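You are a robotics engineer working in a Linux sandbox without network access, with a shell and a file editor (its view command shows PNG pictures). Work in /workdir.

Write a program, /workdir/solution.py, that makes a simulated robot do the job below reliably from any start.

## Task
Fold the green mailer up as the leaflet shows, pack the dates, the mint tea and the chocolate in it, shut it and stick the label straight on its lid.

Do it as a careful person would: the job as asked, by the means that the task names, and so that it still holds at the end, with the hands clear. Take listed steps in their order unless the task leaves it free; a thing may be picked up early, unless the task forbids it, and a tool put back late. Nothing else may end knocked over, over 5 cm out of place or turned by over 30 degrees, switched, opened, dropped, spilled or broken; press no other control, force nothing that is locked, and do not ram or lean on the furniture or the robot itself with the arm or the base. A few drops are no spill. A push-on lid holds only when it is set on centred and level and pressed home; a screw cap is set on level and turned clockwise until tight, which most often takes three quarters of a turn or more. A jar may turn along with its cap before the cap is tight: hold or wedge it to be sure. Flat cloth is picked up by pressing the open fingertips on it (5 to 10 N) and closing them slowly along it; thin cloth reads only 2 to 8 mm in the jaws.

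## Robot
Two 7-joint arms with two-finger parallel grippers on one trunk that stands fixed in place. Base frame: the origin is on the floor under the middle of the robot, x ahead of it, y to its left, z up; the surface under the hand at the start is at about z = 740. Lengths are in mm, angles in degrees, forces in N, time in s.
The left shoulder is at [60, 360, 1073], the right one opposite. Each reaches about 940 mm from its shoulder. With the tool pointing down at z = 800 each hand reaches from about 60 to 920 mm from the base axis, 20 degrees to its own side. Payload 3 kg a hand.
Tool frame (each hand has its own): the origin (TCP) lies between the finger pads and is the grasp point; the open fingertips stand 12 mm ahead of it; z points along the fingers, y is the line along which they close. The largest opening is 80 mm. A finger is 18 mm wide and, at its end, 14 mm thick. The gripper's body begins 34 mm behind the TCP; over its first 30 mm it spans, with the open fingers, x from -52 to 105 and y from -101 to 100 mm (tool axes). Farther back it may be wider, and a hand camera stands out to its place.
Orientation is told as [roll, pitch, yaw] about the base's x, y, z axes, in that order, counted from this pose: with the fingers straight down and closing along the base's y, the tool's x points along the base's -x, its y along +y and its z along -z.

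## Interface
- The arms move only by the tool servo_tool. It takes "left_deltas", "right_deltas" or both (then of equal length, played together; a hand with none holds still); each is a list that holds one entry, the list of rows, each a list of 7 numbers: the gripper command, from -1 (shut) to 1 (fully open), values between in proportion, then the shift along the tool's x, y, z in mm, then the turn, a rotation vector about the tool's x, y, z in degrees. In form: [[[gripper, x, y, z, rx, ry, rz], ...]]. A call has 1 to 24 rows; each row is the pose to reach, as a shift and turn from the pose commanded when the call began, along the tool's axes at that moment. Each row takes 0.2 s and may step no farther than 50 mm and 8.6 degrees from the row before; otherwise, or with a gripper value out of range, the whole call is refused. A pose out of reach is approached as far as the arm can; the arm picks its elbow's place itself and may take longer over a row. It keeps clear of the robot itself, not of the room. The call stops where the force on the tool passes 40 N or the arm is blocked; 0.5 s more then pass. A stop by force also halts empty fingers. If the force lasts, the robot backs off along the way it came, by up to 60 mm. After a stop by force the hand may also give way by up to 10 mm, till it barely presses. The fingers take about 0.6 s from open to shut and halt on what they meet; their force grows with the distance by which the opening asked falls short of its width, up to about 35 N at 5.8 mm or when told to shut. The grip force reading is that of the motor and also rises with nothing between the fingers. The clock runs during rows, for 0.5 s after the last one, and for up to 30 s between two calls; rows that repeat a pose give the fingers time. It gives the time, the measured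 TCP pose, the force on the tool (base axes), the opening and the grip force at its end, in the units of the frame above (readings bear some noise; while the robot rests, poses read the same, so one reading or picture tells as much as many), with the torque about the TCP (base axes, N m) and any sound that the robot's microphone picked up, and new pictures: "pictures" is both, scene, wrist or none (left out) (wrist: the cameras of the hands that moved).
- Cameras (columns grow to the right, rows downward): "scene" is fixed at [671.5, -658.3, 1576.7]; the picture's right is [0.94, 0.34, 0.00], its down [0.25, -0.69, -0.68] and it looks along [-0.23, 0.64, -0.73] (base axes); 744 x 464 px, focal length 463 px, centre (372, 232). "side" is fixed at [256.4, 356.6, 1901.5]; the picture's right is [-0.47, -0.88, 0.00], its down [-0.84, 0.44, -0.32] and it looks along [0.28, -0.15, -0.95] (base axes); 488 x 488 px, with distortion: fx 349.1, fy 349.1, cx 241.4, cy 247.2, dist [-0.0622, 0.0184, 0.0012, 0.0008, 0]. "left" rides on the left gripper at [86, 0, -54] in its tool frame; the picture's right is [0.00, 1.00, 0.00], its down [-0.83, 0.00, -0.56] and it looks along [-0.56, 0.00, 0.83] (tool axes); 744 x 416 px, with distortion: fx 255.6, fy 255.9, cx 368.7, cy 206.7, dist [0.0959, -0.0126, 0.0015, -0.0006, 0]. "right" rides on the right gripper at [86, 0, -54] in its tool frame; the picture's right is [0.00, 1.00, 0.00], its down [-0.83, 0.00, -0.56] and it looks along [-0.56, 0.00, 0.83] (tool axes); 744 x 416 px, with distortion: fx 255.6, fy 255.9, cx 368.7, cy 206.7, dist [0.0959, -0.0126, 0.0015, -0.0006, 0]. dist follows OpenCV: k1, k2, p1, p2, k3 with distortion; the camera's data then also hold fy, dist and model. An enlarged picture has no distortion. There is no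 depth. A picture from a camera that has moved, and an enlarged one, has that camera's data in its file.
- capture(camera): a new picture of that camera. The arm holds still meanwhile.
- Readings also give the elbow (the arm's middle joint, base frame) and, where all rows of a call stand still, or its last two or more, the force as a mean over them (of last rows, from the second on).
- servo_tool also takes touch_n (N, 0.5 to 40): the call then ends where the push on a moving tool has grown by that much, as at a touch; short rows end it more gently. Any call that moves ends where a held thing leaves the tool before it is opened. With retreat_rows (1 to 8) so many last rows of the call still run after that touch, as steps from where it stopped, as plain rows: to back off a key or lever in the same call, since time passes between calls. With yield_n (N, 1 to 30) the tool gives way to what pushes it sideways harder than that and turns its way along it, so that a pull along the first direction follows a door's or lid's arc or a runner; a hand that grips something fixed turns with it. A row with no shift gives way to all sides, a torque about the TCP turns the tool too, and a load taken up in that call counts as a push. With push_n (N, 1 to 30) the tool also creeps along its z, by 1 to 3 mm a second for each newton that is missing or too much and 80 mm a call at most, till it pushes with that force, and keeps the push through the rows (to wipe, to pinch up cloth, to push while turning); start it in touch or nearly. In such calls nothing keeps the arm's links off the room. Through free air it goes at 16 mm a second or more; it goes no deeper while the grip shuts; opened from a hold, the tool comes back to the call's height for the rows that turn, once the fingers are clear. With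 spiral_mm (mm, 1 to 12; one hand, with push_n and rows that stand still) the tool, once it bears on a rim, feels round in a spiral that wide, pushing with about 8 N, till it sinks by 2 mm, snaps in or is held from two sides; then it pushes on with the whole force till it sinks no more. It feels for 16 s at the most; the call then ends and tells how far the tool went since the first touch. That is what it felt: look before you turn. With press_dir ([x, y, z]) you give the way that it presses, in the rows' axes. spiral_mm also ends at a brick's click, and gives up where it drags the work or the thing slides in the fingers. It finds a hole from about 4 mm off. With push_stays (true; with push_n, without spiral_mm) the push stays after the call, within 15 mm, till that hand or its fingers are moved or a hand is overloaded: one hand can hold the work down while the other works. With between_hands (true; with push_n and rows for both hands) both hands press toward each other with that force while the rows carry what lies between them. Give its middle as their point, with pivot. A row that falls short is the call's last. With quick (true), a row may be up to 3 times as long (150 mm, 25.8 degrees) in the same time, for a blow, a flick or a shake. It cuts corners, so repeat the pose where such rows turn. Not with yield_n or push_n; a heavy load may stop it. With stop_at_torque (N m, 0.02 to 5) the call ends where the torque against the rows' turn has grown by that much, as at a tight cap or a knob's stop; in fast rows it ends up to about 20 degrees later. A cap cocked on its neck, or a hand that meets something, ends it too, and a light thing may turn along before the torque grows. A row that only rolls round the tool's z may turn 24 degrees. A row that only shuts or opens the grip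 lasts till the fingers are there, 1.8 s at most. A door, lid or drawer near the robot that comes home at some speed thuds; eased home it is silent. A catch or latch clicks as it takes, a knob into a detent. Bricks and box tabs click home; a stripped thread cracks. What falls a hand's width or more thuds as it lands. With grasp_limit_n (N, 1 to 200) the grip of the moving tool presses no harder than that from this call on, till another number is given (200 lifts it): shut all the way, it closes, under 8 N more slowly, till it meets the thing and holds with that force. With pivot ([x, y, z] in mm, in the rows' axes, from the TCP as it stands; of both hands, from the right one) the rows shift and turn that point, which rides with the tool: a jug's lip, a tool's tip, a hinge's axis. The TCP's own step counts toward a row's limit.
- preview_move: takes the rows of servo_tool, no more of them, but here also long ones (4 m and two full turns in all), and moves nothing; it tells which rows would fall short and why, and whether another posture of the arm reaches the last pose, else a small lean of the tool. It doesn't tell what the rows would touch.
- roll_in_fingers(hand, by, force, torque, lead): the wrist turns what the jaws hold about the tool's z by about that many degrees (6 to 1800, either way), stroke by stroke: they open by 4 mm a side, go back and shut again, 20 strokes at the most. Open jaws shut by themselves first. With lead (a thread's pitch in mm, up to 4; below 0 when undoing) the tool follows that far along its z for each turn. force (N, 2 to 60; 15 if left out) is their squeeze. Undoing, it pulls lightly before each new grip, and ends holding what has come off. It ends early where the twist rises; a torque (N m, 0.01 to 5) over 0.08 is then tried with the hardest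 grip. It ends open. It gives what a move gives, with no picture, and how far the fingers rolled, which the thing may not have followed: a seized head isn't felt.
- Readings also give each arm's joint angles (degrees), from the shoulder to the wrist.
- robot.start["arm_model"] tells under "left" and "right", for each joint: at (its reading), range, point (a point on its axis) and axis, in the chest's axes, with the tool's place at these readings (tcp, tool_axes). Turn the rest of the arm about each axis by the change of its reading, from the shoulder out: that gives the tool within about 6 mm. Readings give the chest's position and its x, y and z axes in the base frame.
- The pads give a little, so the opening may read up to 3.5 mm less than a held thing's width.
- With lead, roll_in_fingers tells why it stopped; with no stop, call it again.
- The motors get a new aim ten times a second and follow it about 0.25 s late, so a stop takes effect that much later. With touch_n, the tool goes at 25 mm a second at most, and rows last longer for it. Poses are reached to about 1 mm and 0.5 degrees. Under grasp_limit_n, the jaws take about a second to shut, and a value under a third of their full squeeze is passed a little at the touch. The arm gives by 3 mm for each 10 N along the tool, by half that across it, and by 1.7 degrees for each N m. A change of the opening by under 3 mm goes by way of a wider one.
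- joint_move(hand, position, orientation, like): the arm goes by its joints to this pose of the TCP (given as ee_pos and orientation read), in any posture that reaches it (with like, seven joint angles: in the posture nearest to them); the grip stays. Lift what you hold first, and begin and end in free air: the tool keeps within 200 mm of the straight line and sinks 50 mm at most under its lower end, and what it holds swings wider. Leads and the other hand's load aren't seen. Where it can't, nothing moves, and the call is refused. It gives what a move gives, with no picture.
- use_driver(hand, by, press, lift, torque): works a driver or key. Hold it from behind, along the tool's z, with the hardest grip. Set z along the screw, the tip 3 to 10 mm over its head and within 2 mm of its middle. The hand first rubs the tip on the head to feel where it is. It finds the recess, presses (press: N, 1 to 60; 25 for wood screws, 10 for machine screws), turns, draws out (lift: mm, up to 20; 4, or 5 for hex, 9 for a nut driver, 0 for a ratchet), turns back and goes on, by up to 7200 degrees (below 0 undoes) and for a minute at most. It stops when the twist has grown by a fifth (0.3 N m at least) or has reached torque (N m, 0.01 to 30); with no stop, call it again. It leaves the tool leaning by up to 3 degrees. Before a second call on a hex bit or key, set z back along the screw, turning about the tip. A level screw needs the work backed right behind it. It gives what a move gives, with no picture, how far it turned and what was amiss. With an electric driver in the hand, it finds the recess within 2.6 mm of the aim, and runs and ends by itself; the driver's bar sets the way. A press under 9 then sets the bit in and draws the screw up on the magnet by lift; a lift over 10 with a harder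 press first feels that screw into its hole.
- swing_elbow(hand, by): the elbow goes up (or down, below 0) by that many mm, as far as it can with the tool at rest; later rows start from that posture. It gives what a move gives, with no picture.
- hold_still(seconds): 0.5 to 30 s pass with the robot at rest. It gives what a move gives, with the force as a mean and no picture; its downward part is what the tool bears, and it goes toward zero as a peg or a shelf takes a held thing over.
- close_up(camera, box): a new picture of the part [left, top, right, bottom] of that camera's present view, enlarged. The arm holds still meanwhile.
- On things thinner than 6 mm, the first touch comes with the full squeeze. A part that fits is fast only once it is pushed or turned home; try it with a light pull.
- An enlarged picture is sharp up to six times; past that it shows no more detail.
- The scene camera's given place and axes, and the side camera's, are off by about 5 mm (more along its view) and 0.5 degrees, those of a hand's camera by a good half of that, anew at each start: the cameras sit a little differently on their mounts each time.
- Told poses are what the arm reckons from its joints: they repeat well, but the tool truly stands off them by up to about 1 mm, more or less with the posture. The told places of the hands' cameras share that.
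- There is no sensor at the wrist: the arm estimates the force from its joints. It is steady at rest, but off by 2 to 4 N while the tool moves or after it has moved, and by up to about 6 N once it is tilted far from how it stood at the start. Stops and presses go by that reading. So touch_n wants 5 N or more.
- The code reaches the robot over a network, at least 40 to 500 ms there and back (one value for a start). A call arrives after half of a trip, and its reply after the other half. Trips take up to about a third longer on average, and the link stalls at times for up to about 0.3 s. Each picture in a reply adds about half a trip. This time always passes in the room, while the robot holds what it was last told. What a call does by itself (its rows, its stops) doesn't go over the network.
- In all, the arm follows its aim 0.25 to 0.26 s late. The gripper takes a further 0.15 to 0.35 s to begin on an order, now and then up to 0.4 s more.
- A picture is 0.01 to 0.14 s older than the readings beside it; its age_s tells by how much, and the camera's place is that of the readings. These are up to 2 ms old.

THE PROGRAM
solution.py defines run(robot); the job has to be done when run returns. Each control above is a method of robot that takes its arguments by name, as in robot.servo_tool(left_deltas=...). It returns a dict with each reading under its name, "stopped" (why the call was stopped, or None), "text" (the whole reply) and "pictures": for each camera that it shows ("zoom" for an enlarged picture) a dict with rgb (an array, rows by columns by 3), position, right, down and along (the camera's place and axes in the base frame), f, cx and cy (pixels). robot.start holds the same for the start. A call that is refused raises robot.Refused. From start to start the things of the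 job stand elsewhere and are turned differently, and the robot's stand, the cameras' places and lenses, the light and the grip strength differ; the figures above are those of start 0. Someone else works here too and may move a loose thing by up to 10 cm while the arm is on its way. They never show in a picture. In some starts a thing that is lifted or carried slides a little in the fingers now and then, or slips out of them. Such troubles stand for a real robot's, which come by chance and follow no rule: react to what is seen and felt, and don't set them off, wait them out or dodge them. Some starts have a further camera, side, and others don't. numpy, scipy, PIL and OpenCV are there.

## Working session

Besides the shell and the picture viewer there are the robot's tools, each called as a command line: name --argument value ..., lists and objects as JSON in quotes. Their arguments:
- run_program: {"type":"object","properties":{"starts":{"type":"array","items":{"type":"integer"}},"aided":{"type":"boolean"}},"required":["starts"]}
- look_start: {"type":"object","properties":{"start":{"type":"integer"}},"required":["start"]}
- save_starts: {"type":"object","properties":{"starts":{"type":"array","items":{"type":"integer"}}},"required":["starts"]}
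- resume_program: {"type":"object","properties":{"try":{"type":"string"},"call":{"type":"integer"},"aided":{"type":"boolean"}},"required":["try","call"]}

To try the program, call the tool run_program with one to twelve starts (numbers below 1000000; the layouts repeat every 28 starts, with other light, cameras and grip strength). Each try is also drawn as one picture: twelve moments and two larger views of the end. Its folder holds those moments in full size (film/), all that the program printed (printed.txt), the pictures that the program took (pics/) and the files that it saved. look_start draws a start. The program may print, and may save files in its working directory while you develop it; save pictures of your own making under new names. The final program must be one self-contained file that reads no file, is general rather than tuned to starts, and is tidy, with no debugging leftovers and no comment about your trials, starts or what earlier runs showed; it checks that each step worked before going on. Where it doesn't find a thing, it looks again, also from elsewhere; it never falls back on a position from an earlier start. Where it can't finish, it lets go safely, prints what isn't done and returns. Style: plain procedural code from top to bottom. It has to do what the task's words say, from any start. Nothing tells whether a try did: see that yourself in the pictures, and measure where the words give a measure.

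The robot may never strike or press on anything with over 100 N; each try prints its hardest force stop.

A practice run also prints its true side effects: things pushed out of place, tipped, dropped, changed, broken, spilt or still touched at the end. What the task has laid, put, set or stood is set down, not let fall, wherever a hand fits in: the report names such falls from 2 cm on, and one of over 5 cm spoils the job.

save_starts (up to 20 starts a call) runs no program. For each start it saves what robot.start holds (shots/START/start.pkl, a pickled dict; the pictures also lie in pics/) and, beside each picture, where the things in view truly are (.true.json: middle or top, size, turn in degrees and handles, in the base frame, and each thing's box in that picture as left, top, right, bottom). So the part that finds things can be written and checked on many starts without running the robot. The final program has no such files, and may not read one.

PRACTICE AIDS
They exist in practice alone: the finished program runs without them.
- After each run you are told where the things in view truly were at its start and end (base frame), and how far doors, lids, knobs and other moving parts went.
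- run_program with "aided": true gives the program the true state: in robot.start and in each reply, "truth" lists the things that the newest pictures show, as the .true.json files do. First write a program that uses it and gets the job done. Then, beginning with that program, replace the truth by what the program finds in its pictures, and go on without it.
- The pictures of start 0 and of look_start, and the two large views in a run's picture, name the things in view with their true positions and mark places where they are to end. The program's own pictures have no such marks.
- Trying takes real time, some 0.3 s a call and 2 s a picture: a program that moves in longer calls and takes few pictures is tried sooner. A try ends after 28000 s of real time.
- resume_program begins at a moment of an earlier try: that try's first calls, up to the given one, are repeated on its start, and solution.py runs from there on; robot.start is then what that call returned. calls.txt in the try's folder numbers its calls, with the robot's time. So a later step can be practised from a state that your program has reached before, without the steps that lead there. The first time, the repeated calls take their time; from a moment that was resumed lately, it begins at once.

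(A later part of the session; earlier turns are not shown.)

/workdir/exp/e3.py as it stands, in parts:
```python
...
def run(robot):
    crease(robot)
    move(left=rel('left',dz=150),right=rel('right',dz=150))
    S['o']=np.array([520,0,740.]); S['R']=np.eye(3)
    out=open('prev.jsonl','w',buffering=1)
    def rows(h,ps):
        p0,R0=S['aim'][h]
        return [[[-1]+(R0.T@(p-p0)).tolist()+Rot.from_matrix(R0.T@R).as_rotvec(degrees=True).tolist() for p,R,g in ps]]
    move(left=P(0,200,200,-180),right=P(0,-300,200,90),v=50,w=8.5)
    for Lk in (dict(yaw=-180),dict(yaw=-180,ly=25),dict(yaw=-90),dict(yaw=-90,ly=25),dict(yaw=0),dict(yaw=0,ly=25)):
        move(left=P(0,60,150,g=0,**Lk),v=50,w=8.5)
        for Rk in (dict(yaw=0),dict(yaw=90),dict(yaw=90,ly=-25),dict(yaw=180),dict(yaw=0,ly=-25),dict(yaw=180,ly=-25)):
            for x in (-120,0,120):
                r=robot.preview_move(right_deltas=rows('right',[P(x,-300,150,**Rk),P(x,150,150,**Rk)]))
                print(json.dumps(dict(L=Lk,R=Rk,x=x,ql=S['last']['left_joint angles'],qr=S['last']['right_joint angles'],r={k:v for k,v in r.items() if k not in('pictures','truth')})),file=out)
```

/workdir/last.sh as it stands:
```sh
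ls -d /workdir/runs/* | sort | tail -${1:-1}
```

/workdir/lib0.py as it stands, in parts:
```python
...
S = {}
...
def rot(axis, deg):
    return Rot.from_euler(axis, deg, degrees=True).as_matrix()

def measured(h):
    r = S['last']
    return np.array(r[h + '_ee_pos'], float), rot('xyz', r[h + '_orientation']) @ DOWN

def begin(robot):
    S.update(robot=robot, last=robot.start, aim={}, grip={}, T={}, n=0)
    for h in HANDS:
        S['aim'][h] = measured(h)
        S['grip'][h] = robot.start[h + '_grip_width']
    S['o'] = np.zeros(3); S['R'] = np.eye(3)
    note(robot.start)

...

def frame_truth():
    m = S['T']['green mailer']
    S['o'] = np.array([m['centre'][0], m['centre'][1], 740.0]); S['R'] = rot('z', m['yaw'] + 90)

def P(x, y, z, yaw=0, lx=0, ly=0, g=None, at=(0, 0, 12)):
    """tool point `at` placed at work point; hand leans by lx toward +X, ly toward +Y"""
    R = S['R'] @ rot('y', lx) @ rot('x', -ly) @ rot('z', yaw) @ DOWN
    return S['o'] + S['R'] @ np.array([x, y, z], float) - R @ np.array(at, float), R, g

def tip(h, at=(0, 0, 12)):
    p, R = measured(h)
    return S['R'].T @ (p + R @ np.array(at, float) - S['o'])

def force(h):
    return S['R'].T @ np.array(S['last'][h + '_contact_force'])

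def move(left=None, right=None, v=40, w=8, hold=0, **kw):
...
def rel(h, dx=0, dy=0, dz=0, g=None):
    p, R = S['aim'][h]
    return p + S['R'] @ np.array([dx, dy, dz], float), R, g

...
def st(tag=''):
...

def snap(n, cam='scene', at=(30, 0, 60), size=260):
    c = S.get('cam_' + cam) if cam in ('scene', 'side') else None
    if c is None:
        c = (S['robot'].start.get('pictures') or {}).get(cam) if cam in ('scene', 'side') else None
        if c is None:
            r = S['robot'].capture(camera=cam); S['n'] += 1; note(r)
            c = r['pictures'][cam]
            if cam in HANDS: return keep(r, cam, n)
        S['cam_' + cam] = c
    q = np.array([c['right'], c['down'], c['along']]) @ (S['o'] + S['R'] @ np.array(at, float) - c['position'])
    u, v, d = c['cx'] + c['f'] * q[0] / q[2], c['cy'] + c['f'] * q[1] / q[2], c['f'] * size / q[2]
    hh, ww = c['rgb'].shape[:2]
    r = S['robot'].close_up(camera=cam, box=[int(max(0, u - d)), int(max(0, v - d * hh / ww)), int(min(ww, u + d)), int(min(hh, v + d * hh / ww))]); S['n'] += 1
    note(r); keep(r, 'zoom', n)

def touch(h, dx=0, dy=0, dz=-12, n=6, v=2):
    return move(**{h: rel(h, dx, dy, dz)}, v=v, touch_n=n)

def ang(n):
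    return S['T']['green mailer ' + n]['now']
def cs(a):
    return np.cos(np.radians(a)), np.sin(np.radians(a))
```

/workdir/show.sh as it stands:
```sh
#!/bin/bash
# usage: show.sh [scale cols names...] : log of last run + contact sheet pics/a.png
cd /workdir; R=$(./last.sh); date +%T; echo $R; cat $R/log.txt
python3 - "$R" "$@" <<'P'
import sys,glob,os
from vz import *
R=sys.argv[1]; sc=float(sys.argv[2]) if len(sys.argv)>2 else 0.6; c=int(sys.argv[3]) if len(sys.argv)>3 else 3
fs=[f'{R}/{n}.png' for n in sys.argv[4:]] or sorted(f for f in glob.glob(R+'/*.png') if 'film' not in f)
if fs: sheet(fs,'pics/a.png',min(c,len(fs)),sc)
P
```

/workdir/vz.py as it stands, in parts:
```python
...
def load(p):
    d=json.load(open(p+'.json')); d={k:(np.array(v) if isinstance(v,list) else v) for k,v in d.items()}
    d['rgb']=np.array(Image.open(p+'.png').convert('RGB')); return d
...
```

View /workdir/pics/a.png

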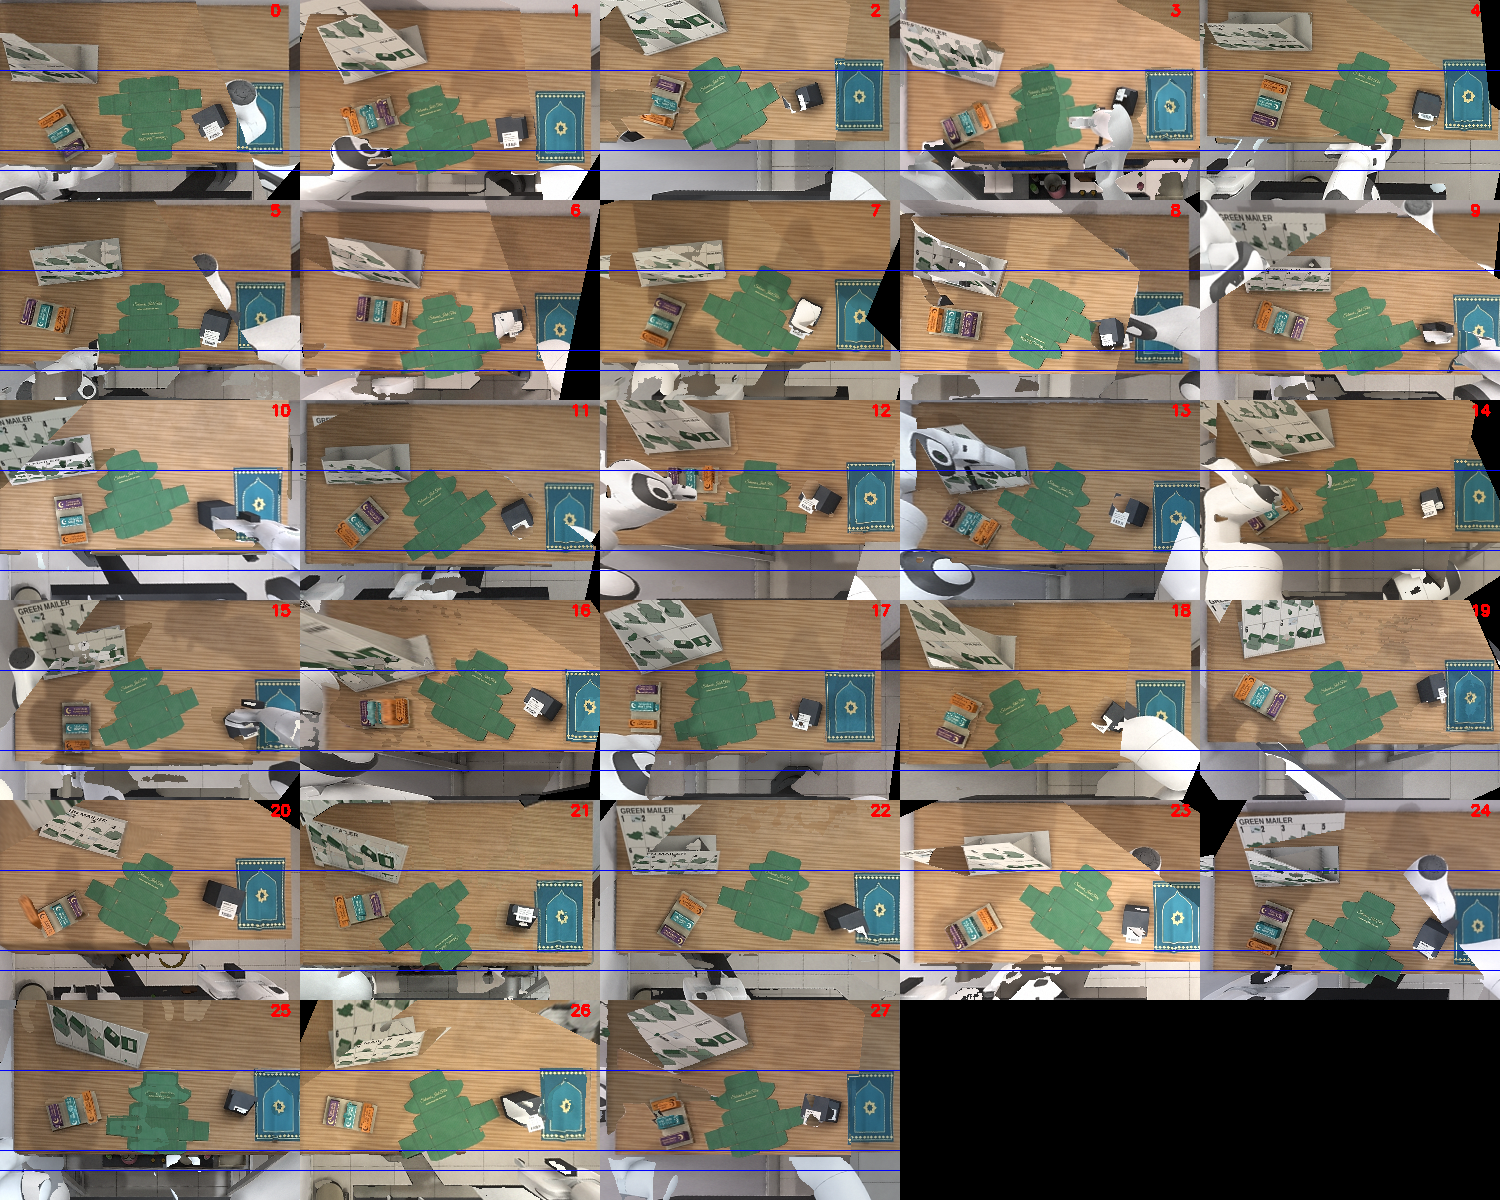

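```bash
cd /workdir
cat > exp/e4.py <<'E'
def run(robot):
    begin(robot); frame_truth()
    move(left=P(0,330,200,-100),right=P(20,0,60,90,g=80),v=50,w=8.5)
    move(right=P(20,0,8,90)); touch('right'); st('card')
    z0=tip('right')[2]-2.4
    move(right=P(20,0,-3,90),v=2,hold=2); st('press')
    S['o']=np.array([560,-20,740.]); S['R']=np.eye(3)
    move(right=P(20,0,-3,90),v=8,w=3); st('drag')
    move(right=P(20,0,40,90)); st('up')
    frame_truth()
    L=dict(yaw=-180,ly=15)
    Y=-75
    move(left=[P(20,250,200,g=80,**L),P(25,75,60,g=0,**L)], right=[P(-145,-120,100,0,g=0),P(-145,Y,60,0,g=0)],v=50,w=8.5)
    move(left=P(25,75,12,**L), right=P(-140,Y,5,0))
    move(right=P(-140,Y,z0,0),v=1.5)
    touch('left'); st('card')
    move(left=rel('left',dx=-2,dy=1,dz=-10),v=2,hold=2); st('press')
    kw=dict(yaw=0,g=0,at=(-9,0,12)); r=70
    move(right=P(-51.3-r,Y,z0,**kw),hold=2,v=2); st('pre')
    for aa in ((2,5,10),(15,20),(25,30),(35,40),(45,50),(55,60)):
        move(right=[P(-51.3-(r-a/15)*cs(a)[0],Y,z0+r*cs(a)[1],**kw) for a in aa],v=7); st(f'a{aa[-1]}')
    if ang('front wall')<20: return
    move(right=P(-150,Y,72,0),v=15); st(f'rel')
    move(right=P(-150,Y,8,0))
    move(right=[P(-115,Y,8,0),P(-95,Y,35,0)],v=8); st()
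    for a in (75,90,105,120,135):
        z=35
        move(right=P(-51.3-1.5-9-(z/np.tan(np.radians(a))),-90,z,ly=-20),v=12); st(f'a{a}')
        move(right=P(-125,-90,z,ly=-20),v=20); st(f'rel')
    move(right=P(-125,-90,z),hold=20); st(f'wait')
    snap('s2')
E
cat lib0.py exp/e4.py > solution.py
```

```text
(no output)
```

run_program --starts '[4]' --aided true

```text
start 4: the program ran to its end; ended at 28 s after 18 calls; force stops 1, the hardest at 40 N; side effects: parcel is still touched; picture: runs/012_start4/film.png
truly, at the start (base frame, mm): green mailer middle [580.0, -25.0, 741.0], turned -110.0 degrees; dates middle [539.0, 414.0, 757.0], turned 74.0 degrees; green mailer inside top [584.0, -26.0, 743.0], turned -110.0 degrees; mint tea middle [621.0, 391.0, 757.0], turned 74.0 degrees; chocolate middle [702.0, 367.0, 757.0], turned 74.0 degrees; label middle [573.0, -372.0, 815.0], turned -103.0 degrees; green mailer right back ear middle [619.0, -170.0, 741.0], turned to 0.0 degrees (shut 90.0, open 0.0); green mailer right lid wing middle [702.0, -196.0, 741.0], turned to 0.0 degrees (shut 90.0, open 0.0); green mailer back wall middle [663.0, -55.0, 741.0], turned to -0.0 degrees (shut 90.0, open 0.0); green mailer right outer wall middle [532.0, -156.0, 741.0], turned to -0.0 degrees (shut 90.0, open 0.0); green mailer lid middle [744.0, -85.0, 741.0], turned to -0.0 degrees (shut 90.0, open 0.0); green mailer right wall top middle [518.0, -193.0, 741.0], turned to 0.0 degrees (shut 90.0, open 0.0); green mailer right inner wall middle [505.0, -230.0, 741.0], turned to 0.0 degrees (shut 90.0, open 0.0); green mailer tuck flap middle [822.0, -114.0, 741.0], turned to -0.0 degrees (shut 90.0, open 0.0); green mailer right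 front ear middle [457.0, -110.0, 741.0], turned to -0.0 degrees (shut 90.0, open 0.0); beige work board middle [621.0, 391.0, 744.0], turned 74.0 degrees
truly, at the end (base frame, mm): green mailer middle [580.0, -25.0, 741.0], turned -109.0 degrees; dates middle [539.0, 414.0, 757.0], turned 74.0 degrees; green mailer inside top [584.0, -26.0, 743.0], turned -109.0 degrees; mint tea middle [621.0, 391.0, 757.0], turned 74.0 degrees; chocolate middle [702.0, 367.0, 757.0], turned 74.0 degrees; label middle [573.0, -372.0, 815.0], turned -103.0 degrees; green mailer left outer wall middle [626.0, 107.0, 742.0], turned to 0.1 degrees (shut 90.0, open 0.0); green mailer left back ear middle [702.0, 62.0, 742.0], turned to 0.1 degrees (shut 90.0, open 0.0); green mailer right front ear middle [458.0, -112.0, 742.0], turned to 0.0 degrees (shut 90.0, open 0.0); green mailer back wall middle [664.0, -54.0, 741.0], turned to 0.0 degrees (shut 90.0, open 0.0); green mailer front wall middle [497.0, 4.0, 742.0], turned to 0.2 degrees (shut 90.0, open 0.0); green mailer left wall top middle [640.0, 145.0, 742.0], turned to -0.0 degrees (shut 90.0, open 0.0); green mailer left front ear middle [539.0, 119.0, 742.0], turned to 0.0 degrees (shut 90.0, open 0.0); green mailer right outer wall middle [534.0, -157.0, 742.0], turned to 0.0 degrees (shut 90.0, open 0.0); green mailer left inner wall middle [652.0, 182.0, 742.0], turned to -0.0 degrees (shut 90.0, open 0.0); green mailer left lid wing middle [783.0, 30.0, 742.0], turned to 0.0 degrees (shut 90.0, open 0.0)
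truly, parts that move: green mailer right back ear turns from 90 (shut) to 0 (open) degrees: 0 at the start, 0 to 0 on the way, 0 at the end; green mailer right lid wing turns from 90 (shut) to 0 (open) degrees: 0 at the start, 0 to 0 on the way, 0 at the end; green mailer back wall turns from 90 (shut) to 0 (open) degrees: -0 at the start, -0 to -0 on the way, 0 at the end; green mailer right outer wall turns from 90 (shut) to 0 (open) degrees: -0 at the start, -0 to -0 on the way, 0 at the end; green mailer lid turns from 90 (shut) to 0 (open) degrees: -0 at the start, -0 to -0 on the way, 0 at the end; green mailer right wall top turns from 90 (shut) to 0 (open) degrees: 0 at the start, 0 to 0 on the way, -0 at the end; green mailer right inner wall turns from 90 (shut) to 0 (open) degrees: 0 at the start, 0 to 0 on the way, 0 at the end; green mailer tuck flap turns from 90 (shut) to 0 (open) degrees: -0 at the start, -0 to -0 on the way, -0 at the end
```

```bash
cd /workdir; ./show.sh
```

```text
11:29:23
/workdir/runs/012_start4
[3] card t=6 L[0.5,329.7,199.6] F[1,-1,-1] g80 R[20.0,0.1,3.7] F[-2,2,0] g80 box[0,0,1] y-110 t0 
[4] press t=8 L[0.2,329.7,199.9] F[1,0,-1] g80 R[20.2,0.4,3.5] F[-5,-1,14] g80 box[1,0,1] y-110 t0 
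   ! 5 stopped in row 5 (right hand): the force on the tool passed its limit at 40 N (the readings are from after the stop); the commanded pose is now the measured one
[5] drag t=9 L[133.3,304.8,199.6] F[-1,0,-1] g80 R[34.4,-7.3,3.7] F[-3,2,0] g80 box[19,-4,2] y-110 t0 
[6] up t=10 L[133.4,304.7,199.5] F[0,1,-1] g80 R[20.1,0.2,39.5] F[0,1,-3] g80 box[19,-4,2] y-110 t0 
[10] card t=18 L[25.6,74.6,6.4] F[0,-1,1] g0 R[-139.7,-75.4,1.6] F[-3,1,-1] g0 box[0,0,1] y-110 t0 
[11] press t=20 L[25.6,74.7,4.9] F[-1,-2,17] g0 R[-140.0,-75.5,1.7] F[-2,1,-1] g0 box[0,0,1] y-110 t0 
[12] pre t=22 L[25.8,74.8,4.9] F[-1,-1,16] g0 R[-132.1,-75.8,1.0] F[-5,0,-1] g0 box[1,-1,1] y-110 t0 
[13] a10 t=23 L[26.0,74.8,4.9] F[-1,-1,16] g0 R[-128.4,-74.9,14.3] F[-3,0,-1] g0 box[1,-1,1] y-109 t0 
[14] a20 t=24 L[25.9,74.9,4.9] F[0,0,16] g0 R[-125.0,-75.4,25.7] F[-1,0,-2] g0 box[1,-1,1] y-109 t0 
[15] a30 t=25 L[25.9,74.9,4.9] F[-1,-2,17] g0 R[-119.6,-75.3,37.1] F[-2,-1,-2] g0 box[1,-1,1] y-109 t0 
[16] a40 t=26 L[25.9,74.9,4.9] F[-1,-1,16] g0 R[-111.6,-75.4,46.9] F[-3,-1,-2] g0 box[1,-1,1] y-109 t0 
[17] a50 t=27 L[25.9,74.9,4.9] F[0,-1,16] g0 R[-102.8,-75.7,55.7] F[-3,0,-4] g0 box[1,-1,1] y-109 t0 
[18] a60 t=28 L[25.9,74.9,4.9] F[-1,-2,16] g0 R[-93.5,-75.1,61.9] F[-3,0,-3] g0 box[1,-1,1] y-109 t0 
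```

```bash
cd /workdir; python3 - <<'E'
s=open('lib0.py').read()
a=s.index('def frame_truth'); b=s.index('def P(')
s=s[:a]+'''def box_truth():
    m = S['T']['green mailer']
    c = np.array(m['centre'][:2]); yaw = m['yaw'] + 90
    return np.array([c[0], c[1], 740.0]), yaw

def frame_truth():
    S['o'], yaw = box_truth(); S['R'] = rot('z', yaw)

'''+s[b:]
open('lib0.py','w').write(s)
E
cat > exp/e5.py <<'E'
def run(robot):
    begin(robot); frame_truth()
    move(left=P(0,330,200,-100),right=P(20,0,60,90,g=80),v=50,w=8.5)
    move(right=P(20,0,8,90)); touch('right'); st('card')
    zc=tip('right')[2]; z0=zc-2.6
    S['o']=np.array([590,-20,740.]); S['R']=np.eye(3)
    for i in range(3):
        r=move(right=[rel('right')]*4+[P(20,0,zc,90)],v=3,w=1.5,push_n=6); st('drag')
        if not r: break
    move(right=rel('right',dz=40)); st('up')
    frame_truth()
    L=dict(yaw=-180)
    Y=-65
    move(left=[P(20,250,200,g=80,**L),P(35,90,60,**L)], right=[P(-145,-120,100,90,g=0),P(-150,Y,60,90,g=0)],v=50,w=8.5)
    move(left=P(35,90,9,**L))
    touch('left'); st('card')
    move(left=rel('left',dx=-2,dy=1,dz=-10),v=2,hold=2); st('press')
    ok=None
    for name,kw,dz,pres in (('outer',dict(yaw=90,g=0,at=(0,-15,12)),0,(4,8)),('xside',dict(yaw=0,g=0,at=(-9,0,12)),0,(3,6))):
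        for pre in pres:
            c,_=box_truth(); off=(S['R'].T@(c-S['o']))[0]
            move(right=P(-130,Y,15,**kw))
            move(right=P(-130,Y,z0+dz,**kw),v=2)
            if name=='outer' and pre==4: snap('w0','right')
            r=73-pre; hx=-51.3+off
            move(right=P(hx-r,Y,z0+dz,**kw),hold=2,v=1.5); st(f'{name} {pre}')
            if name=='outer' and pre==8: snap('w1','right')
            for a in (3,6,10):
                move(right=P(hx-r*cs(a)[0],Y,z0+dz+r*cs(a)[1],**kw),v=2); st(f'  {a}')
            if ang('front wall')>4: ok=1; break
        if ok: break
    if not ok: return
    for aa in ((15,20),(25,30),(35,40)):
        move(right=[P(hx-(r-a/15)*cs(a)[0],Y,z0+r*cs(a)[1],**kw) for a in aa],v=4); st(f'a{aa[-1]}')
    if ang('front wall')<20: return
    move(right=P(-150,Y,50,**kw),v=15); st(f'rel')
    L=dict(yaw=-180,ly=20)
    move(left=rel('left',dz=30)); frame_truth()
    move(left=P(25,80,12,g=0,**L),right=P(-150,Y,50,0,g=0))
    touch('left'); st('card')
    move(left=rel('left',dx=-2,dy=1,dz=-10),v=2,hold=2); st('press')
    move(right=P(-150,Y,6,0))
    move(right=[P(-125,Y,6,0),P(-105,Y,28,0)],v=4); st()
    for a in (60,75,90,105,120,135):
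        z=35
        move(right=P(-51.3-1.5-9-(z/np.tan(np.radians(a)) if a>90 else 73*cs(a)[0]),-90,z,ly=-15),v=12); st(f'a{a}')
        move(right=P(-130,-90,z,ly=-15),v=20); st(f'rel')
    move(right=P(-130,-90,z),hold=20); st(f'wait')
    snap('s2')
E
cat lib0.py exp/e5.py > solution.py
```

```text
(no output)
```

run_program --starts '[4]' --aided true

```text
start 4: the program ran to its end; ended at 70 s after 40 calls; force stops 0; side effects: parcel is still touched; picture: runs/013_start4/film.png
truly, at the start (base frame, mm): green mailer middle [580.0, -25.0, 741.0], turned -110.0 degrees; dates middle [539.0, 414.0, 757.0], turned 74.0 degrees; green mailer inside top [584.0, -26.0, 743.0], turned -110.0 degrees; mint tea middle [621.0, 391.0, 757.0], turned 74.0 degrees; chocolate middle [702.0, 367.0, 757.0], turned 74.0 degrees; label middle [573.0, -372.0, 815.0], turned -103.0 degrees; green mailer right back ear middle [619.0, -170.0, 741.0], turned to 0.0 degrees (shut 90.0, open 0.0); green mailer right lid wing middle [702.0, -196.0, 741.0], turned to 0.0 degrees (shut 90.0, open 0.0); green mailer back wall middle [663.0, -55.0, 741.0], turned to -0.0 degrees (shut 90.0, open 0.0); green mailer right outer wall middle [532.0, -156.0, 741.0], turned to -0.0 degrees (shut 90.0, open 0.0); green mailer lid middle [744.0, -85.0, 741.0], turned to -0.0 degrees (shut 90.0, open 0.0); green mailer right wall top middle [518.0, -193.0, 741.0], turned to 0.0 degrees (shut 90.0, open 0.0); green mailer right inner wall middle [505.0, -230.0, 741.0], turned to 0.0 degrees (shut 90.0, open 0.0); green mailer tuck flap middle [822.0, -114.0, 741.0], turned to -0.0 degrees (shut 90.0, open 0.0); green mailer right front ear middle [457.0, -110.0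, 741.0], turned to -0.0 degrees (shut 90.0, open 0.0); beige work board middle [621.0, 391.0, 744.0], turned 74.0 degrees
truly, at the end (base frame, mm): green mailer middle [603.0, -28.0, 741.0], turned -99.0 degrees; dates middle [539.0, 414.0, 757.0], turned 74.0 degrees; green mailer inside top [607.0, -28.0, 743.0], turned -99.0 degrees; mint tea middle [621.0, 391.0, 757.0], turned 74.0 degrees; chocolate middle [702.0, 367.0, 757.0], turned 74.0 degrees; label middle [573.0, -372.0, 815.0], turned -103.0 degrees; green mailer left outer wall middle [626.0, 110.0, 742.0], turned to 0.4 degrees (shut 90.0, open 0.0); green mailer left back ear middle [708.0, 80.0, 742.0], turned to 0.6 degrees (shut 90.0, open 0.0); green mailer right front ear middle [499.0, -136.0, 748.0], turned to 0.0 degrees (shut 90.0, open 0.0); green mailer left wall top middle [632.0, 150.0, 742.0], turned to 0.1 degrees (shut 90.0, open 0.0); green mailer front wall middle [518.0, -14.0, 749.0], turned to 11.5 degrees (shut 90.0, open 0.0); green mailer back wall middle [691.0, -42.0, 741.0], turned to 0.0 degrees (shut 90.0, open 0.0); green mailer left front ear middle [538.0, 107.0, 748.0], turned to 0.0 degrees (shut 90.0, open 0.0); green mailer left inner wall middle [638.0, 188.0, 742.0], turned to -0.0 degrees (shut 90.0, open 0.0); green mailer left lid wing middle [794.0, 62.0, 742.0], turned to 0.5 degrees (shut 90.0, open 0.0); green mailer lid middle [776.0, -55.0, 742.0], turned to -0.0 degrees (shut 90.0, open 0.0)
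truly, parts that move: green mailer right back ear turns from 90 (shut) to 0 (open) degrees: 0 at the start, 0 to 0 on the way, 0 at the end; green mailer right lid wing turns from 90 (shut) to 0 (open) degrees: 0 at the start, 0 to 0 on the way, 0 at the end; green mailer back wall turns from 90 (shut) to 0 (open) degrees: -0 at the start, -0 to 0.9 on the way, 0 at the end; green mailer right outer wall turns from 90 (shut) to 0 (open) degrees: -0 at the start, -0 to -0 on the way, 0 at the end; green mailer lid turns from 90 (shut) to 0 (open) degrees: -0 at the start, -0 to -0 on the way, -0 at the end; green mailer right wall top turns from 90 (shut) to 0 (open) degrees: 0 at the start, 0 to 0 on the way, -0 at the end; green mailer right inner wall turns from 90 (shut) to 0 (open) degrees: 0 at the start, 0 to 0 on the way, 0 at the end; green mailer tuck flap turns from 90 (shut) to 0 (open) degrees: -0 at the start, -0 to -0 on the way, -0 at the end
```

```bash
cd /workdir; ./show.sh
```

```text
11:32:19
/workdir/runs/013_start4
[3] card t=6 L[0.5,329.7,199.6] F[1,-1,-1] g80 R[20.0,0.1,3.7] F[-2,2,0] g80 box[0,0,1] y-110 t0 
[4] drag t=10 L[103.2,304.7,199.9] F[0,0,0] g80 R[19.9,-1.2,3.6] F[-3,0,7] g80 box[-6,-1,1] y-109 t0 
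[5] up t=11 L[103.2,304.7,199.7] F[0,1,2] g80 R[19.8,-0.4,41.0] F[1,3,-3] g80 box[-6,-1,1] y-109 t0 
[8] card t=17 L[35.3,89.7,3.4] F[-2,-2,1] g80 R[-149.7,-64.8,57.6] F[-2,2,-2] g0 box[0,0,2] y-109 t0 
[9] press t=19 L[35.5,89.6,3.1] F[-5,-1,19] g80 R[-150.0,-64.9,57.8] F[-2,1,-1] g0 box[1,0,1] y-109 t0 
[13] outer 4 t=25 L[35.5,89.6,3.1] F[-4,-1,18] g80 R[-137.0,-65.1,0.5] F[-8,-2,4] g0 box[1,0,1] y-109 t0 
[14]   3 t=26 L[35.9,89.3,3.0] F[-3,-2,18] g80 R[-135.3,-66.1,1.8] F[-4,-1,-3] g0 box[2,0,1] y-109 t0 FW=1
[15]   6 t=27 L[36.0,89.4,3.0] F[-2,-2,17] g80 R[-134.9,-66.2,4.6] F[-5,-1,-4] g0 box[2,0,2] y-108 t0 FW=3
[16]   10 t=28 L[36.1,89.4,3.0] F[-1,-2,17] g80 R[-133.8,-66.1,9.3] F[-6,0,-5] g0 box[2,0,2] y-108 t0 FW=7
[17] a20 t=30 L[36.9,89.6,3.6] F[2,-1,17] g80 R[-130.9,-66.4,20.0] F[-8,-4,-5] g0 box[3,0,2] y-108 t1 FW=13
[18] a30 t=31 L[37.2,89.7,3.6] F[3,-2,16] g80 R[-125.3,-67.1,31.5] F[-11,-4,-4] g0 box[4,-1,2] y-108 t1 FW=22
[19] a40 t=32 L[37.4,89.7,3.3] F[3,-2,15] g80 R[-118.5,-66.2,41.7] F[-9,-3,-3] g0 box[5,0,2] y-108 t0 FW=33
[20] rel t=34 L[37.3,89.8,3.3] F[3,-2,15] g80 R[-164.7,-65.2,47.9] F[-1,2,-2] g0 box[5,0,1] y-108 t0 FW=10
[23] card t=39 L[25.7,79.3,7.6] F[0,0,1] g0 R[-149.6,-64.9,47.7] F[-2,1,-1] g0 box[0,0,1] y-108 t0 FW=10
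[24] press t=41 L[25.4,79.5,5.9] F[-2,-2,17] g0 R[-149.9,-65.1,47.9] F[-3,0,-1] g0 box[0,0,1] y-108 t0 FW=10
[26]  t=46 L[28.2,83.1,5.9] F[5,2,16] g0 R[-107.8,-68.0,24.7] F[-11,-6,-2] g0 box[12,3,1] y-102 t0 FW=28
[27] a60 t=47 L[27.8,81.6,5.9] F[2,2,16] g0 R[-98.3,-89.3,32.4] F[-1,0,-3] g0 box[17,0,1] y-99 t0 FW=12
[28] rel t=48 L[27.8,81.6,5.9] F[4,-1,15] g0 R[-129.3,-90.2,32.8] F[-1,-2,-2] g0 box[17,0,1] y-99 t0 FW=12
[29] a75 t=49 L[27.7,81.5,5.9] F[3,-2,16] g0 R[-81.0,-90.1,32.4] F[-4,-1,-3] g0 box[17,0,1] y-99 t0 FW=12
[30] rel t=50 L[27.7,81.5,5.9] F[4,-1,16] g0 R[-129.7,-89.8,32.3] F[-2,2,-2] g0 box[17,0,1] y-99 t0 FW=12
[31] a90 t=52 L[27.5,81.6,5.8] F[5,-2,16] g0 R[-61.3,-90.0,32.7] F[-2,1,-2] g0 box[17,0,1] y-99 t0 FW=12
[32] rel t=54 L[27.5,81.6,5.9] F[4,-2,15] g0 R[-129.5,-90.0,32.9] F[-1,0,0] g0 box[17,0,1] y-99 t0 FW=12
[33] a105 t=56 L[27.5,81.6,5.8] F[3,-1,16] g0 R[-51.7,-90.1,32.5] F[-3,1,-1] g0 box[17,0,1] y-99 t0 FW=12
[34] rel t=57 L[27.4,81.5,5.8] F[4,0,16] g0 R[-129.9,-90.4,32.8] F[-3,1,-2] g0 box[17,0,1] y-99 t0 FW=12
[35] a120 t=59 L[27.4,81.5,5.8] F[2,0,16] g0 R[-41.3,-90.2,32.1] F[-4,0,-1] g0 box[17,0,1] y-99 t0 FW=12
[36] rel t=61 L[27.2,81.5,5.9] F[3,0,16] g0 R[-129.7,-90.2,33.2] F[-2,1,-2] g0 box[17,0,1] y-99 t0 FW=12
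[37] a135 t=63 L[27.2,81.5,5.8] F[2,-1,17] g0 R[-26.6,-90.0,32.0] F[-4,1,-1] g0 box[17,0,1] y-99 t0 FW=12
[38] rel t=65 L[27.2,81.4,5.7] F[2,-1,17] g0 R[-129.4,-90.2,32.8] F[-1,1,-2] g0 box[17,0,1] y-99 t0 FW=12
[39] wait t=70 L[27.1,81.4,5.7] F[3,-1,17] g0 R[-130.3,-89.9,33.2] F[-1,1,0] g0 box[16,0,1] y-99 t0 FW=12
```

```bash
cd /workdir
cat > model.py <<'E'
import numpy as np, cv2
from scipy.spatial.transform import Rotation as Rot
from scipy.spatial import ConvexHull, cKDTree
def rot(a,d): return Rot.from_euler(a,d,degrees=True).as_matrix()
def H(R=np.eye(3),p=(0,0,0)):
    T=np.eye(4); T[:3,:3]=R; T[:3,3]=p; return T
DH=[(0,333,0),(0,0,-90),(0,316,90),(82.5,0,90),(-82.5,384,-90),(0,0,90),(88,0,90)]
PRE=[H(rot('x',al))@H(p=(a,0,d)) for a,d,al in DH]
SG={'right':np.array([1,1,1,-1,1,-1,1.]),'left':np.array([-1,1,-1,-1,-1,-1,-1.])}
OFF=np.array([0,0,0,0,0,180,0.])
RANGE=np.array([[-164,164],[-99,99],[-164,164],[6,174],[-164,164],[-33,179],[-209,119.]])
TOOL=H(rot('z',180),(0,0,207))
def fk(h,r):
    q=np.radians(SG[h]*r+OFF); T=H(p=(60,360 if h=='left' else -360,740)); out=[]
    for A,a in zip(PRE,q):
        c,s=np.cos(a),np.sin(a)
        T=T@A@np.array([[c,-s,0,0],[s,c,0,0],[0,0,1,0],[0,0,0,1]]); out.append(T)
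    out.append(T@TOOL); return out
REST=np.array([0,0,0,130,0,50,0.])
def ik(h,r,p,R,it=25):
    r=np.array(r,float)
    for k in range(it):
        F=fk(h,r); T=F[-1]
        e=np.r_[(p-T[:3,3])/300,Rot.from_matrix(R@T[:3,:3].T).as_rotvec()]
        if k>1 and np.abs(e).max()<3e-4: break
        J=np.array([np.r_[np.cross(f[:3,2],T[:3,3]-f[:3,3])/300,f[:3,2]]*s for f,s in zip(F,SG[h])]).T
        Ji=J.T@np.linalg.inv(J@J.T+1e-3*np.eye(6))
        d=np.degrees(Ji@e)
        if k==0: d+=0.03*(np.eye(7)-Ji@J)@(REST-r)
        r=np.clip(r+np.clip(d,-15,15),RANGE[:,0],RANGE[:,1])
    return r,np.linalg.norm(e[:3])*300,np.degrees(np.linalg.norm(e[3:]))
def boxp(x,y,z): return np.array([[a,b,c] for a in x for b in y for c in z],float)
def cyl(c,ax,r,l0,l1,n=14):
    a=np.arange(n)*2*np.pi/n; i=[k for k in range(3) if k!=ax]; o=[]
    for l in (l0,l1):
        P=np.zeros((n,3)); P[:,i[0]]=r*np.cos(a); P[:,i[1]]=r*np.sin(a); P[:,ax]=l; o.append(P+c)
    return np.vstack(o)
class Cv:
    def __init__(s,V,step=8):
        h=ConvexHull(V); s.V=np.asarray(V,float); s.F=h.simplices; s.N=h.equations[:,:3]; s.E=np.unique(h.equations.round(5),axis=0); pts=[]
        for f in s.F:
            A,B,C=s.V[f]; n=int(max(np.linalg.norm(A-B),np.linalg.norm(A-C),np.linalg.norm(B-C))/step*1.5)+1
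            i,j=np.meshgrid(np.arange(n+1),np.arange(n+1)); m=i+j<=n
            pts.append(A+np.outer(i[m]/n,B-A)+np.outer(j[m]/n,C-A))
        P=np.vstack(pts); _,k=np.unique((P/step*1.3).round(),axis=0,return_index=True); s.P=np.vstack([P[k],s.V[h.vertices]])
        s.c=(s.V.max(0)+s.V.min(0))/2; s.r=np.linalg.norm(s.V-s.c,axis=1).max()
def dist(a,Ta,b,Tb,far=60):
    T=np.linalg.inv(Tb)@Ta
    d=np.linalg.norm(T[:3,:3]@a.c+T[:3,3]-b.c)-a.r-b.r
    if d>far: return d
    V=a.V@T[:3,:3].T+T[:3,3]; d=(V@b.E[:,:3].T+b.E[:,3]).min(0).max()
    if d>far: return d
    P=a.P@T[:3,:3].T+T[:3,3]; d1=(P@b.E[:,:3].T+b.E[:,3]).max(1).min()
    Q=(b.P-T[:3,3])@T[:3,:3]; d2=(Q@a.E[:,:3].T+a.E[:,3]).max(1).min()
    return min(d1,d2) if min(d1,d2)<3 else max(d1,d2)
Z=np.zeros(3)
FING=np.vstack([boxp((-6.5,6.5),(0,15),(12,)),boxp((-8.8,8.8),(0,15),(9.5,-6))])
FING2=np.vstack([boxp((-8.8,8.8),(8,15.5),(-6,)),boxp((-10.5,10.5),(11,26),(-23,-34))])
CAM=boxp((-13,13),(-13,13),(-26,0))@rot('y',-34).T+[86,0,-54]+[0,0,-3]
HAND=dict(body=Cv(np.vstack([boxp((-16,16),(-97,97),(-34,)),boxp((-20,20),(-101,101),(-42,)),boxp((-21,21),(-100,100),(-100,)),boxp((-31,31),(-15,15),(-92,-100))]),6),
  blk=Cv(boxp((-52,-28),(-17,17),(-45,-80)),5),cam=Cv(CAM,5),
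  stalk=Cv(np.vstack([boxp((28,),(-5,5),(-88,-98)),boxp((84,),(-5,5),(-66,-76))]),4),
  l7=Cv(np.vstack([cyl(Z,2,44,-107,-156),boxp((-20,20),(-92,),(-105,-135))])),plug=Cv(boxp((-8,8),(40,103),(-95,-126))))
FP=[Cv(FING,3),Cv(FING*[1,-1,1],3),Cv(FING2,3),Cv(FING2*[1,-1,1],3)]
LINK=[('l4',3,Cv(np.vstack([cyl(Z,2,55,-55,105),cyl(np.array([-82.5,0,0]),1,55,40,124)]),14)),
 ('l5a',4,Cv(np.vstack([cyl(Z,2,55,-260,-215),boxp((-30,30),(60,112),(-120,))]),12)),
 ('l5b',4,Cv(np.vstack([boxp((-30,30),(60,112),(-120,)),cyl(Z,1,50,45,100),cyl(Z,1,32,100,128)]),10)),
 ('l6',5,Cv(np.vstack([cyl(Z,2,48,-44,50),cyl(np.array([88,0,0]),1,44,-51,78)]),10))]
def hand_parts(T,g):
    return [(n,c,T) for n,c in HAND.items()]+[(n,c,T@H(p=(0,s*g/2,0))) for n,c,s in zip(('tip+','tip-','fin+','fin-'),FP,(1,-1,1,-1))]
def arm_parts(h,r,g):
    F=fk(h,r); return hand_parts(F[-1],g)+[(n,c,F[i]) for n,i,c in LINK]
def pairs(A,B,lim,far=60):
    o=[(round(float(d),1),a[0],b[0]) for a in A for b in B for d in [dist(a[1],a[2],b[1],b[2],far)] if d<lim]
    return sorted(o)
def slab(poly): return Cv(np.array([[x,y,z] for x,y in poly for z in (0,3)]),4)
def rect(x0,x1,y0,y1): return [(x0,y0),(x1,y0),(x1,y1),(x0,y1)]
PAN={'B':(None,None,None,slab(rect(-51.3,51.3,-103,103))),
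 'FW':('B',(-51.3,0),(0,1),slab(rect(-124.3,-51.3,-100,100))),'BW':('B',(51.3,0),(0,-1),slab(rect(51.3,124.3,-100,100))),
 'L':('BW',(124.3,0),(0,-1),slab(rect(124.3,223.6,-92,92))),
 'TF':('L',(223.6,0),(0,-1),slab([(223.6,87),(223.6,-87),(270,87),(270,-87),(284,81),(284,-81),(290,67),(290,-67)]))}
for k,s in (('L',1),('R',-1)):
    m=lambda P:[(x,s*y) for x,y in P]
    ear=[(54.5,100),(122,100),(120.5,123),(106,146.5),(58,146.5),(54.5,143)]
    PAN[k+'FE']=('FW',(0,s*100),(s,0),slab(m([(-x,y) for x,y in ear])))
    PAN[k+'BE']=('BW',(0,s*100),(s,0),slab(m(ear)))
    PAN[k+'LW']=('L',(0,s*92),(s,0),slab(m([(126.5,92),(128,104),(134,119),(146,137),(168,155.5),(195,155.5),(217,92)])))
    PAN[k+'OW']=('B',(0,s*103),(s,0),slab(m(rect(-52.5,52.5,103,176))))
    PAN[k+'WT']=(k+'OW',(0,s*176),(s,0),slab(m(rect(-48.5,48.5,176,183))))
    PAN[k+'IW']=(k+'WT',(0,s*183),(s,0),slab(m([(-48.5,183),(48.5,183),(45.5,253),(-45.5,253)])))
def box_parts(T,A):
    Ts={}
    for n,(par,p,ax,c) in PAN.items():
        if par is None: Ts[n]=T; continue
        p=np.array([p[0],p[1],1.5]); R=Rot.from_rotvec(np.array([ax[0],ax[1],0.])*np.radians(A.get(n,0))).as_matrix()
        Ts[n]=Ts[par]@H(R,p-R@p)
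    return [(n,PAN[n][3],Ts[n]) for n in PAN]
def lowest(parts): return min(((c.V@T[2,:3]+T[2,3]).min()-740,n) for n,c,T in parts if not n.startswith('tip'))
def draw(parts,c,az,el,size=420,span=520):
    R=rot('z',az)@rot('y',el); f,l,u=R.T; im=np.full((size,size,3),255,np.uint8); zb=np.full((size,size),1e9)
    for n,cv,T in parts:
        V=cv.V@T[:3,:3].T+T[:3,3]-c; Q=np.c_[size/2-V@l*size/span,size/2-V@u*size/span,V@f]
        col=np.array((60,170,90) if n in PAN else (90,90,90) if n[:3] in('cam','blk','sta','tip') else (230,200,120) if n[0]=='_' else (215,215,230))
        for fa,N in zip(cv.F,cv.N@T[:3,:3].T):
            if N@f>-1e-3: continue
            m=np.zeros((size,size),np.uint8); cv2.fillConvexPoly(m,Q[fa,:2].round().astype(np.int32),1); y,x=np.nonzero(m)
            try: k=np.linalg.solve(np.c_[Q[fa,:2],np.ones(3)],Q[fa,2])
            except Exception: continue
            z=np.clip(k[0]*x+k[1]*y+k[2],Q[fa,2].min(),Q[fa,2].max()); ok=z<zb[y,x]; zb[y[ok],x[ok]]=z[ok]; im[y[ok],x[ok]]=col*(0.65+0.35*N@np.array([-.4,.35,.85]))
    return im
E
cat > mock.py <<'E'
"""kinematic dry run of solution.py: reach, arm-arm and table clearance.  usage: mock.py start|rundir:call"""
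import sys,pickle,json,glob,os,runpy
from model import *
DOWN=np.diag([-1.,1,-1])
class Mock:
    class Refused(Exception): pass
    mock=True
    def __init__(s,a):
        if ':' in a:
            d,n=a.split(':'); rows=[json.loads(l) for l in open(glob.glob(f'/workdir/runs/{d}*')[0]+'/trace.jsonl')]
            T={}
            for r in rows:
                if r['n']<=int(n):
                    s.start=r
                    t=r.get('truth') or []
                    for x in (t['things'] if isinstance(t,dict) else t): T[x['name']]=x
        else:
            s.start=pickle.load(open(f'/workdir/shots/{a}/start.pkl','rb')); T={}
            for f in glob.glob(f'/workdir/shots/{a}/pics/*.true.json'):
                for t in json.load(open(f))['things']: T[t['name']]=t
        s.start['truth']=list(T.values()); s.n=0; s.t=0
        s.q={h:np.array(s.start[h+'_joint angles']) for h in SG}; s.g={h:s.start[h+'_grip_width'] for h in SG}
        s.aim={h:(np.array(s.start[h+'_ee_pos']),rot('xyz',s.start[h+'_orientation'])@DOWN) for h in SG}
    def reply(s,stop=None):
        r=dict(stopped=stop,text='',clock=s.t,truth=s.start['truth'],pictures={})
        for h in SG:
            r[h+'_ee_pos']=s.aim[h][0].tolist(); r[h+'_orientation']=Rot.from_matrix(s.aim[h][1]@DOWN).as_euler('xyz',degrees=True).tolist()
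            r[h+'_contact_force']=[0,0,0]; r[h+'_ft_torque']=[0,0,0]; r[h+'_grip_width']=s.g[h]; r[h+'_joint angles']=s.q[h].tolist(); r[h+'_grasp_force']=0
        return r
    def servo_tool(s,left_deltas=None,right_deltas=None,**kw):
        s.n+=1; D={h:d[0] for h,d in (('left',left_deltas),('right',right_deltas)) if d}; a0=dict(s.aim); best=(99,); low=(99,); err=(0,); lim=(99,)
        n=len(list(D.values())[0])
        if 'touch_n' in kw: n=(n+1)//2
        for i in range(n):
            for h,d in D.items():
                r=np.array(d[i]); pr=np.array(d[i-1]) if i else np.zeros(7)
                assert np.linalg.norm(r[1:4]-pr[1:4])<=50.01*(3 if kw.get('quick') else 1)
                s.aim[h]=(a0[h][0]+a0[h][1]@r[1:4],a0[h][1]@Rot.from_rotvec(r[4:],degrees=True).as_matrix()); s.g[h]=(r[0]+1)*40
                s.q[h],ep,er=ik(h,s.q[h],*s.aim[h]); err=max(err,(round(ep+er,1),h,i))
                m=np.minimum(s.q[h]-RANGE[:,0],RANGE[:,1]-s.q[h]); m[3]=min(m[3],s.q[h][3]-32); lim=min(lim,(round(m.min()),h,'j%d'%(m.argmin()+1)))
            if i%2==0 or i==n-1:
                A,B=[arm_parts(h,s.q[h],s.g[h]) for h in ('left','right')]
                p=pairs(A,B,45,45)
                if p: best=min(best,p[0]+(i,))
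                low=min(low,lowest(A)+('L',),lowest(B)+('R',))
        s.t+=n*.2+.8
        m=''
        if best[0]<35: m+=f' arms{best}'
        if low[0]<8: m+=f' table({low[0]:.0f},{low[1]},{low[2]})'
        if err[0]>1: m+=f' SHORT{err}'
        if lim[0]<6: m+=f' limit{lim}'
        if m:
            import traceback
            print(s.n,'line',[f.lineno for f in traceback.extract_stack() if 'solution' in f.filename][:-1],m.replace('np.float64',''))
        return s.reply('touch' if 'touch_n' in kw else None)
if __name__=='__main__':
    os.makedirs('/tmp/mock',exist_ok=True); os.chdir('/tmp/mock')
    m=Mock(sys.argv[1]); runpy.run_path('/workdir/solution.py')['run'](m); print('calls',m.n,'time',round(m.t))
E
python3 - <<'E'
s=open('lib0.py').read()
s=s.replace("def snap(n, cam='scene', at=(30, 0, 60), size=260):\n","def snap(n, cam='scene', at=(30, 0, 60), size=260):\n    if S['mock']: return\n")
s=s.replace("T={}, n=0)","T={}, n=0, mock=type(robot).__name__ == 'Mock')").replace("def ang(n):\n","def ang(n):\n    if S['mock']: return 90\n")
open('lib0.py','w').write(s)
from model import *
import json
for run,n in (('010',10),('011',25),('013',19),('013',37),('012',18)):
    for l in open(f'runs/{run}_start4/trace.jsonl'):
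        d=json.loads(l)
        if d['n']==n:
            A,B=[arm_parts(h,np.array(d[h+'_joint angles']),d[h+'_grip_width']) for h in ('left','right')]
            print(run,n,pairs(A,B,70)[:3],[(fk(h,np.array(d[h+'_joint angles']))[-1][:3,3]-d[h+'_ee_pos']).round(1) for h in SG], np.abs(fk('left',np.array(d['left_joint angles']))[-1][:3,:3]-rot('xyz',d['left_orientation'])@np.diag([-1,1,-1])).max().round(3),d['left_joint angles'],d['right_joint angles'])
E
cat lib0.py exp/e5.py > solution.py; time python3 mock.py 4; python3 -c "
import json
for l in open('/tmp/mock/trace.jsonl'):
    d=json.loads(l)
print([round(x) for x in d['left_joint angles']],[round(x) for x in d['right_joint angles']])"; tail -1 runs/013_start4/trace.jsonl | python3 -c "
import json,sys; d=json.load(sys.stdin); print(d['left_joint angles'],d['right_joint angles'],list(d))"
```

```text
010 10 [(36.1, 'l5a', 'l6'), (50.7, 'l4', 'l6'), (61.2, 'l4', 'l5b')] [array([0.1, 0.4, 0.1]), array([ 0.3, -0.2, -0.1])] 0.001 [27.1, 82.5, 6.0, 27.4, -3.3, 87.2, -170.4] [30.3, 30.4, 10.6, 128.7, -14.4, 21.9, 73.1]
011 25 [(59.5, 'l6', 'plug'), (60.1, 'l6', 'body'), (66.5, 'body', 'blk')] [array([ 0.3,  0.3, -0.1]), array([-0.1, -0.7, -0.2])] 0.002 [13.4, 46.3, 14.3, 101.6, -18.7, 33.8, -159.7] [25.6, 23.0, 10.1, 136.9, -11.2, 20.9, 64.6]
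013 19 [(39.3, 'body', 'body'), (48.4, 'plug', 'body'), (56.5, 'plug', 'l7')] [array([ 0.4, -0.2, -0.2]), array([ 0.6,  0.4, -0. ])] 0.001 [11.6, 48.9, 17.2, 97.2, -21.8, 36.9, -157.3] [18.1, 24.9, 18.1, 135.0, -19.6, 22.9, -18.4]
013 37 [(17.9, 'body', 'body'), (35.1, 'plug', 'body'), (44.5, 'plug', 'plug')] [array([-0.3,  0. , -0.3]), array([ 0.2,  0.7, -0.6])] 0.002 [-5.5, 52.8, 32.4, 101.6, -10.7, 30.9, -173.3] [6.1, 30.0, 20.5, 134.2, 9.6, 7.7, 31.6]
012 18 [(50.1, 'l6', 'plug'), (53.1, 'l6', 'body'), (61.0, 'body', 'blk')] [array([ 0.2, -0.1, -0.3]), array([-0.1, -0.1, -0.4])] 0.001 [4.1, 49.0, 24.2, 102.0, -5.9, 31.5, -174.3] [32.0, 20.4, 3.8, 136.3, -3.2, 23.4, 58.4]
23 line [181]  table(6,body,L)
24 line [182]  table(6,body,L)
25 line [183]  table(6,body,L)
26 line [186]  table(6,body,L)
27 line [187]  table(6,body,L)
28 line [186]  table(6,body,L)
29 line [187]  table(6,body,L)
30 line [186]  table(6,body,L)
31 line [187]  table(6,body,L)
32 line [186]  table(6,body,L)
33 line [187]  table(6,body,L)
34 line [186]  arms(26.5, 'body', 'body', 7) table(6,body,L)
35 line [187]  table(6,body,L)
36 line [186]  arms(20.3, 'body', 'body', 8) table(6,body,L)
37 line [187]  arms(28.9, 'body', 'body', 0) table(6,body,L)
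38 line [188]  table(6,body,L)
calls 38 time 77
[-14, 59, 42, 101, -28, 34, -164] [45, 21, -6, 142, 7, 17, 54]
[-5.5, 52.8, 32.5, 101.6, -10.7, 30.9, -173.3] [38.2, 22.2, -0.4, 140.5, 1.0, 17.4, 54.8] ['n', 'stopped', 'clock', 'left_ee_pos', 'left_orientation', 'left_contact_force', 'left_mean force', 'left_ft_torque', 'left_grip_width', 'left_grasp_force', 'left_joint angles', 'left_elbow', 'right_ee_pos', 'right_orientation', 'right_contact_force', 'right_mean force', 'right_ft_torque', 'right_grip_width', 'right_grasp_force', 'right_joint angles', 'right_elbow', "right joints allow a turn about the tool's z of", 'chest position', 'chest axes', 'truth']
real	0m1.081s
user	0m1.217s
sys	0m0.039s
```

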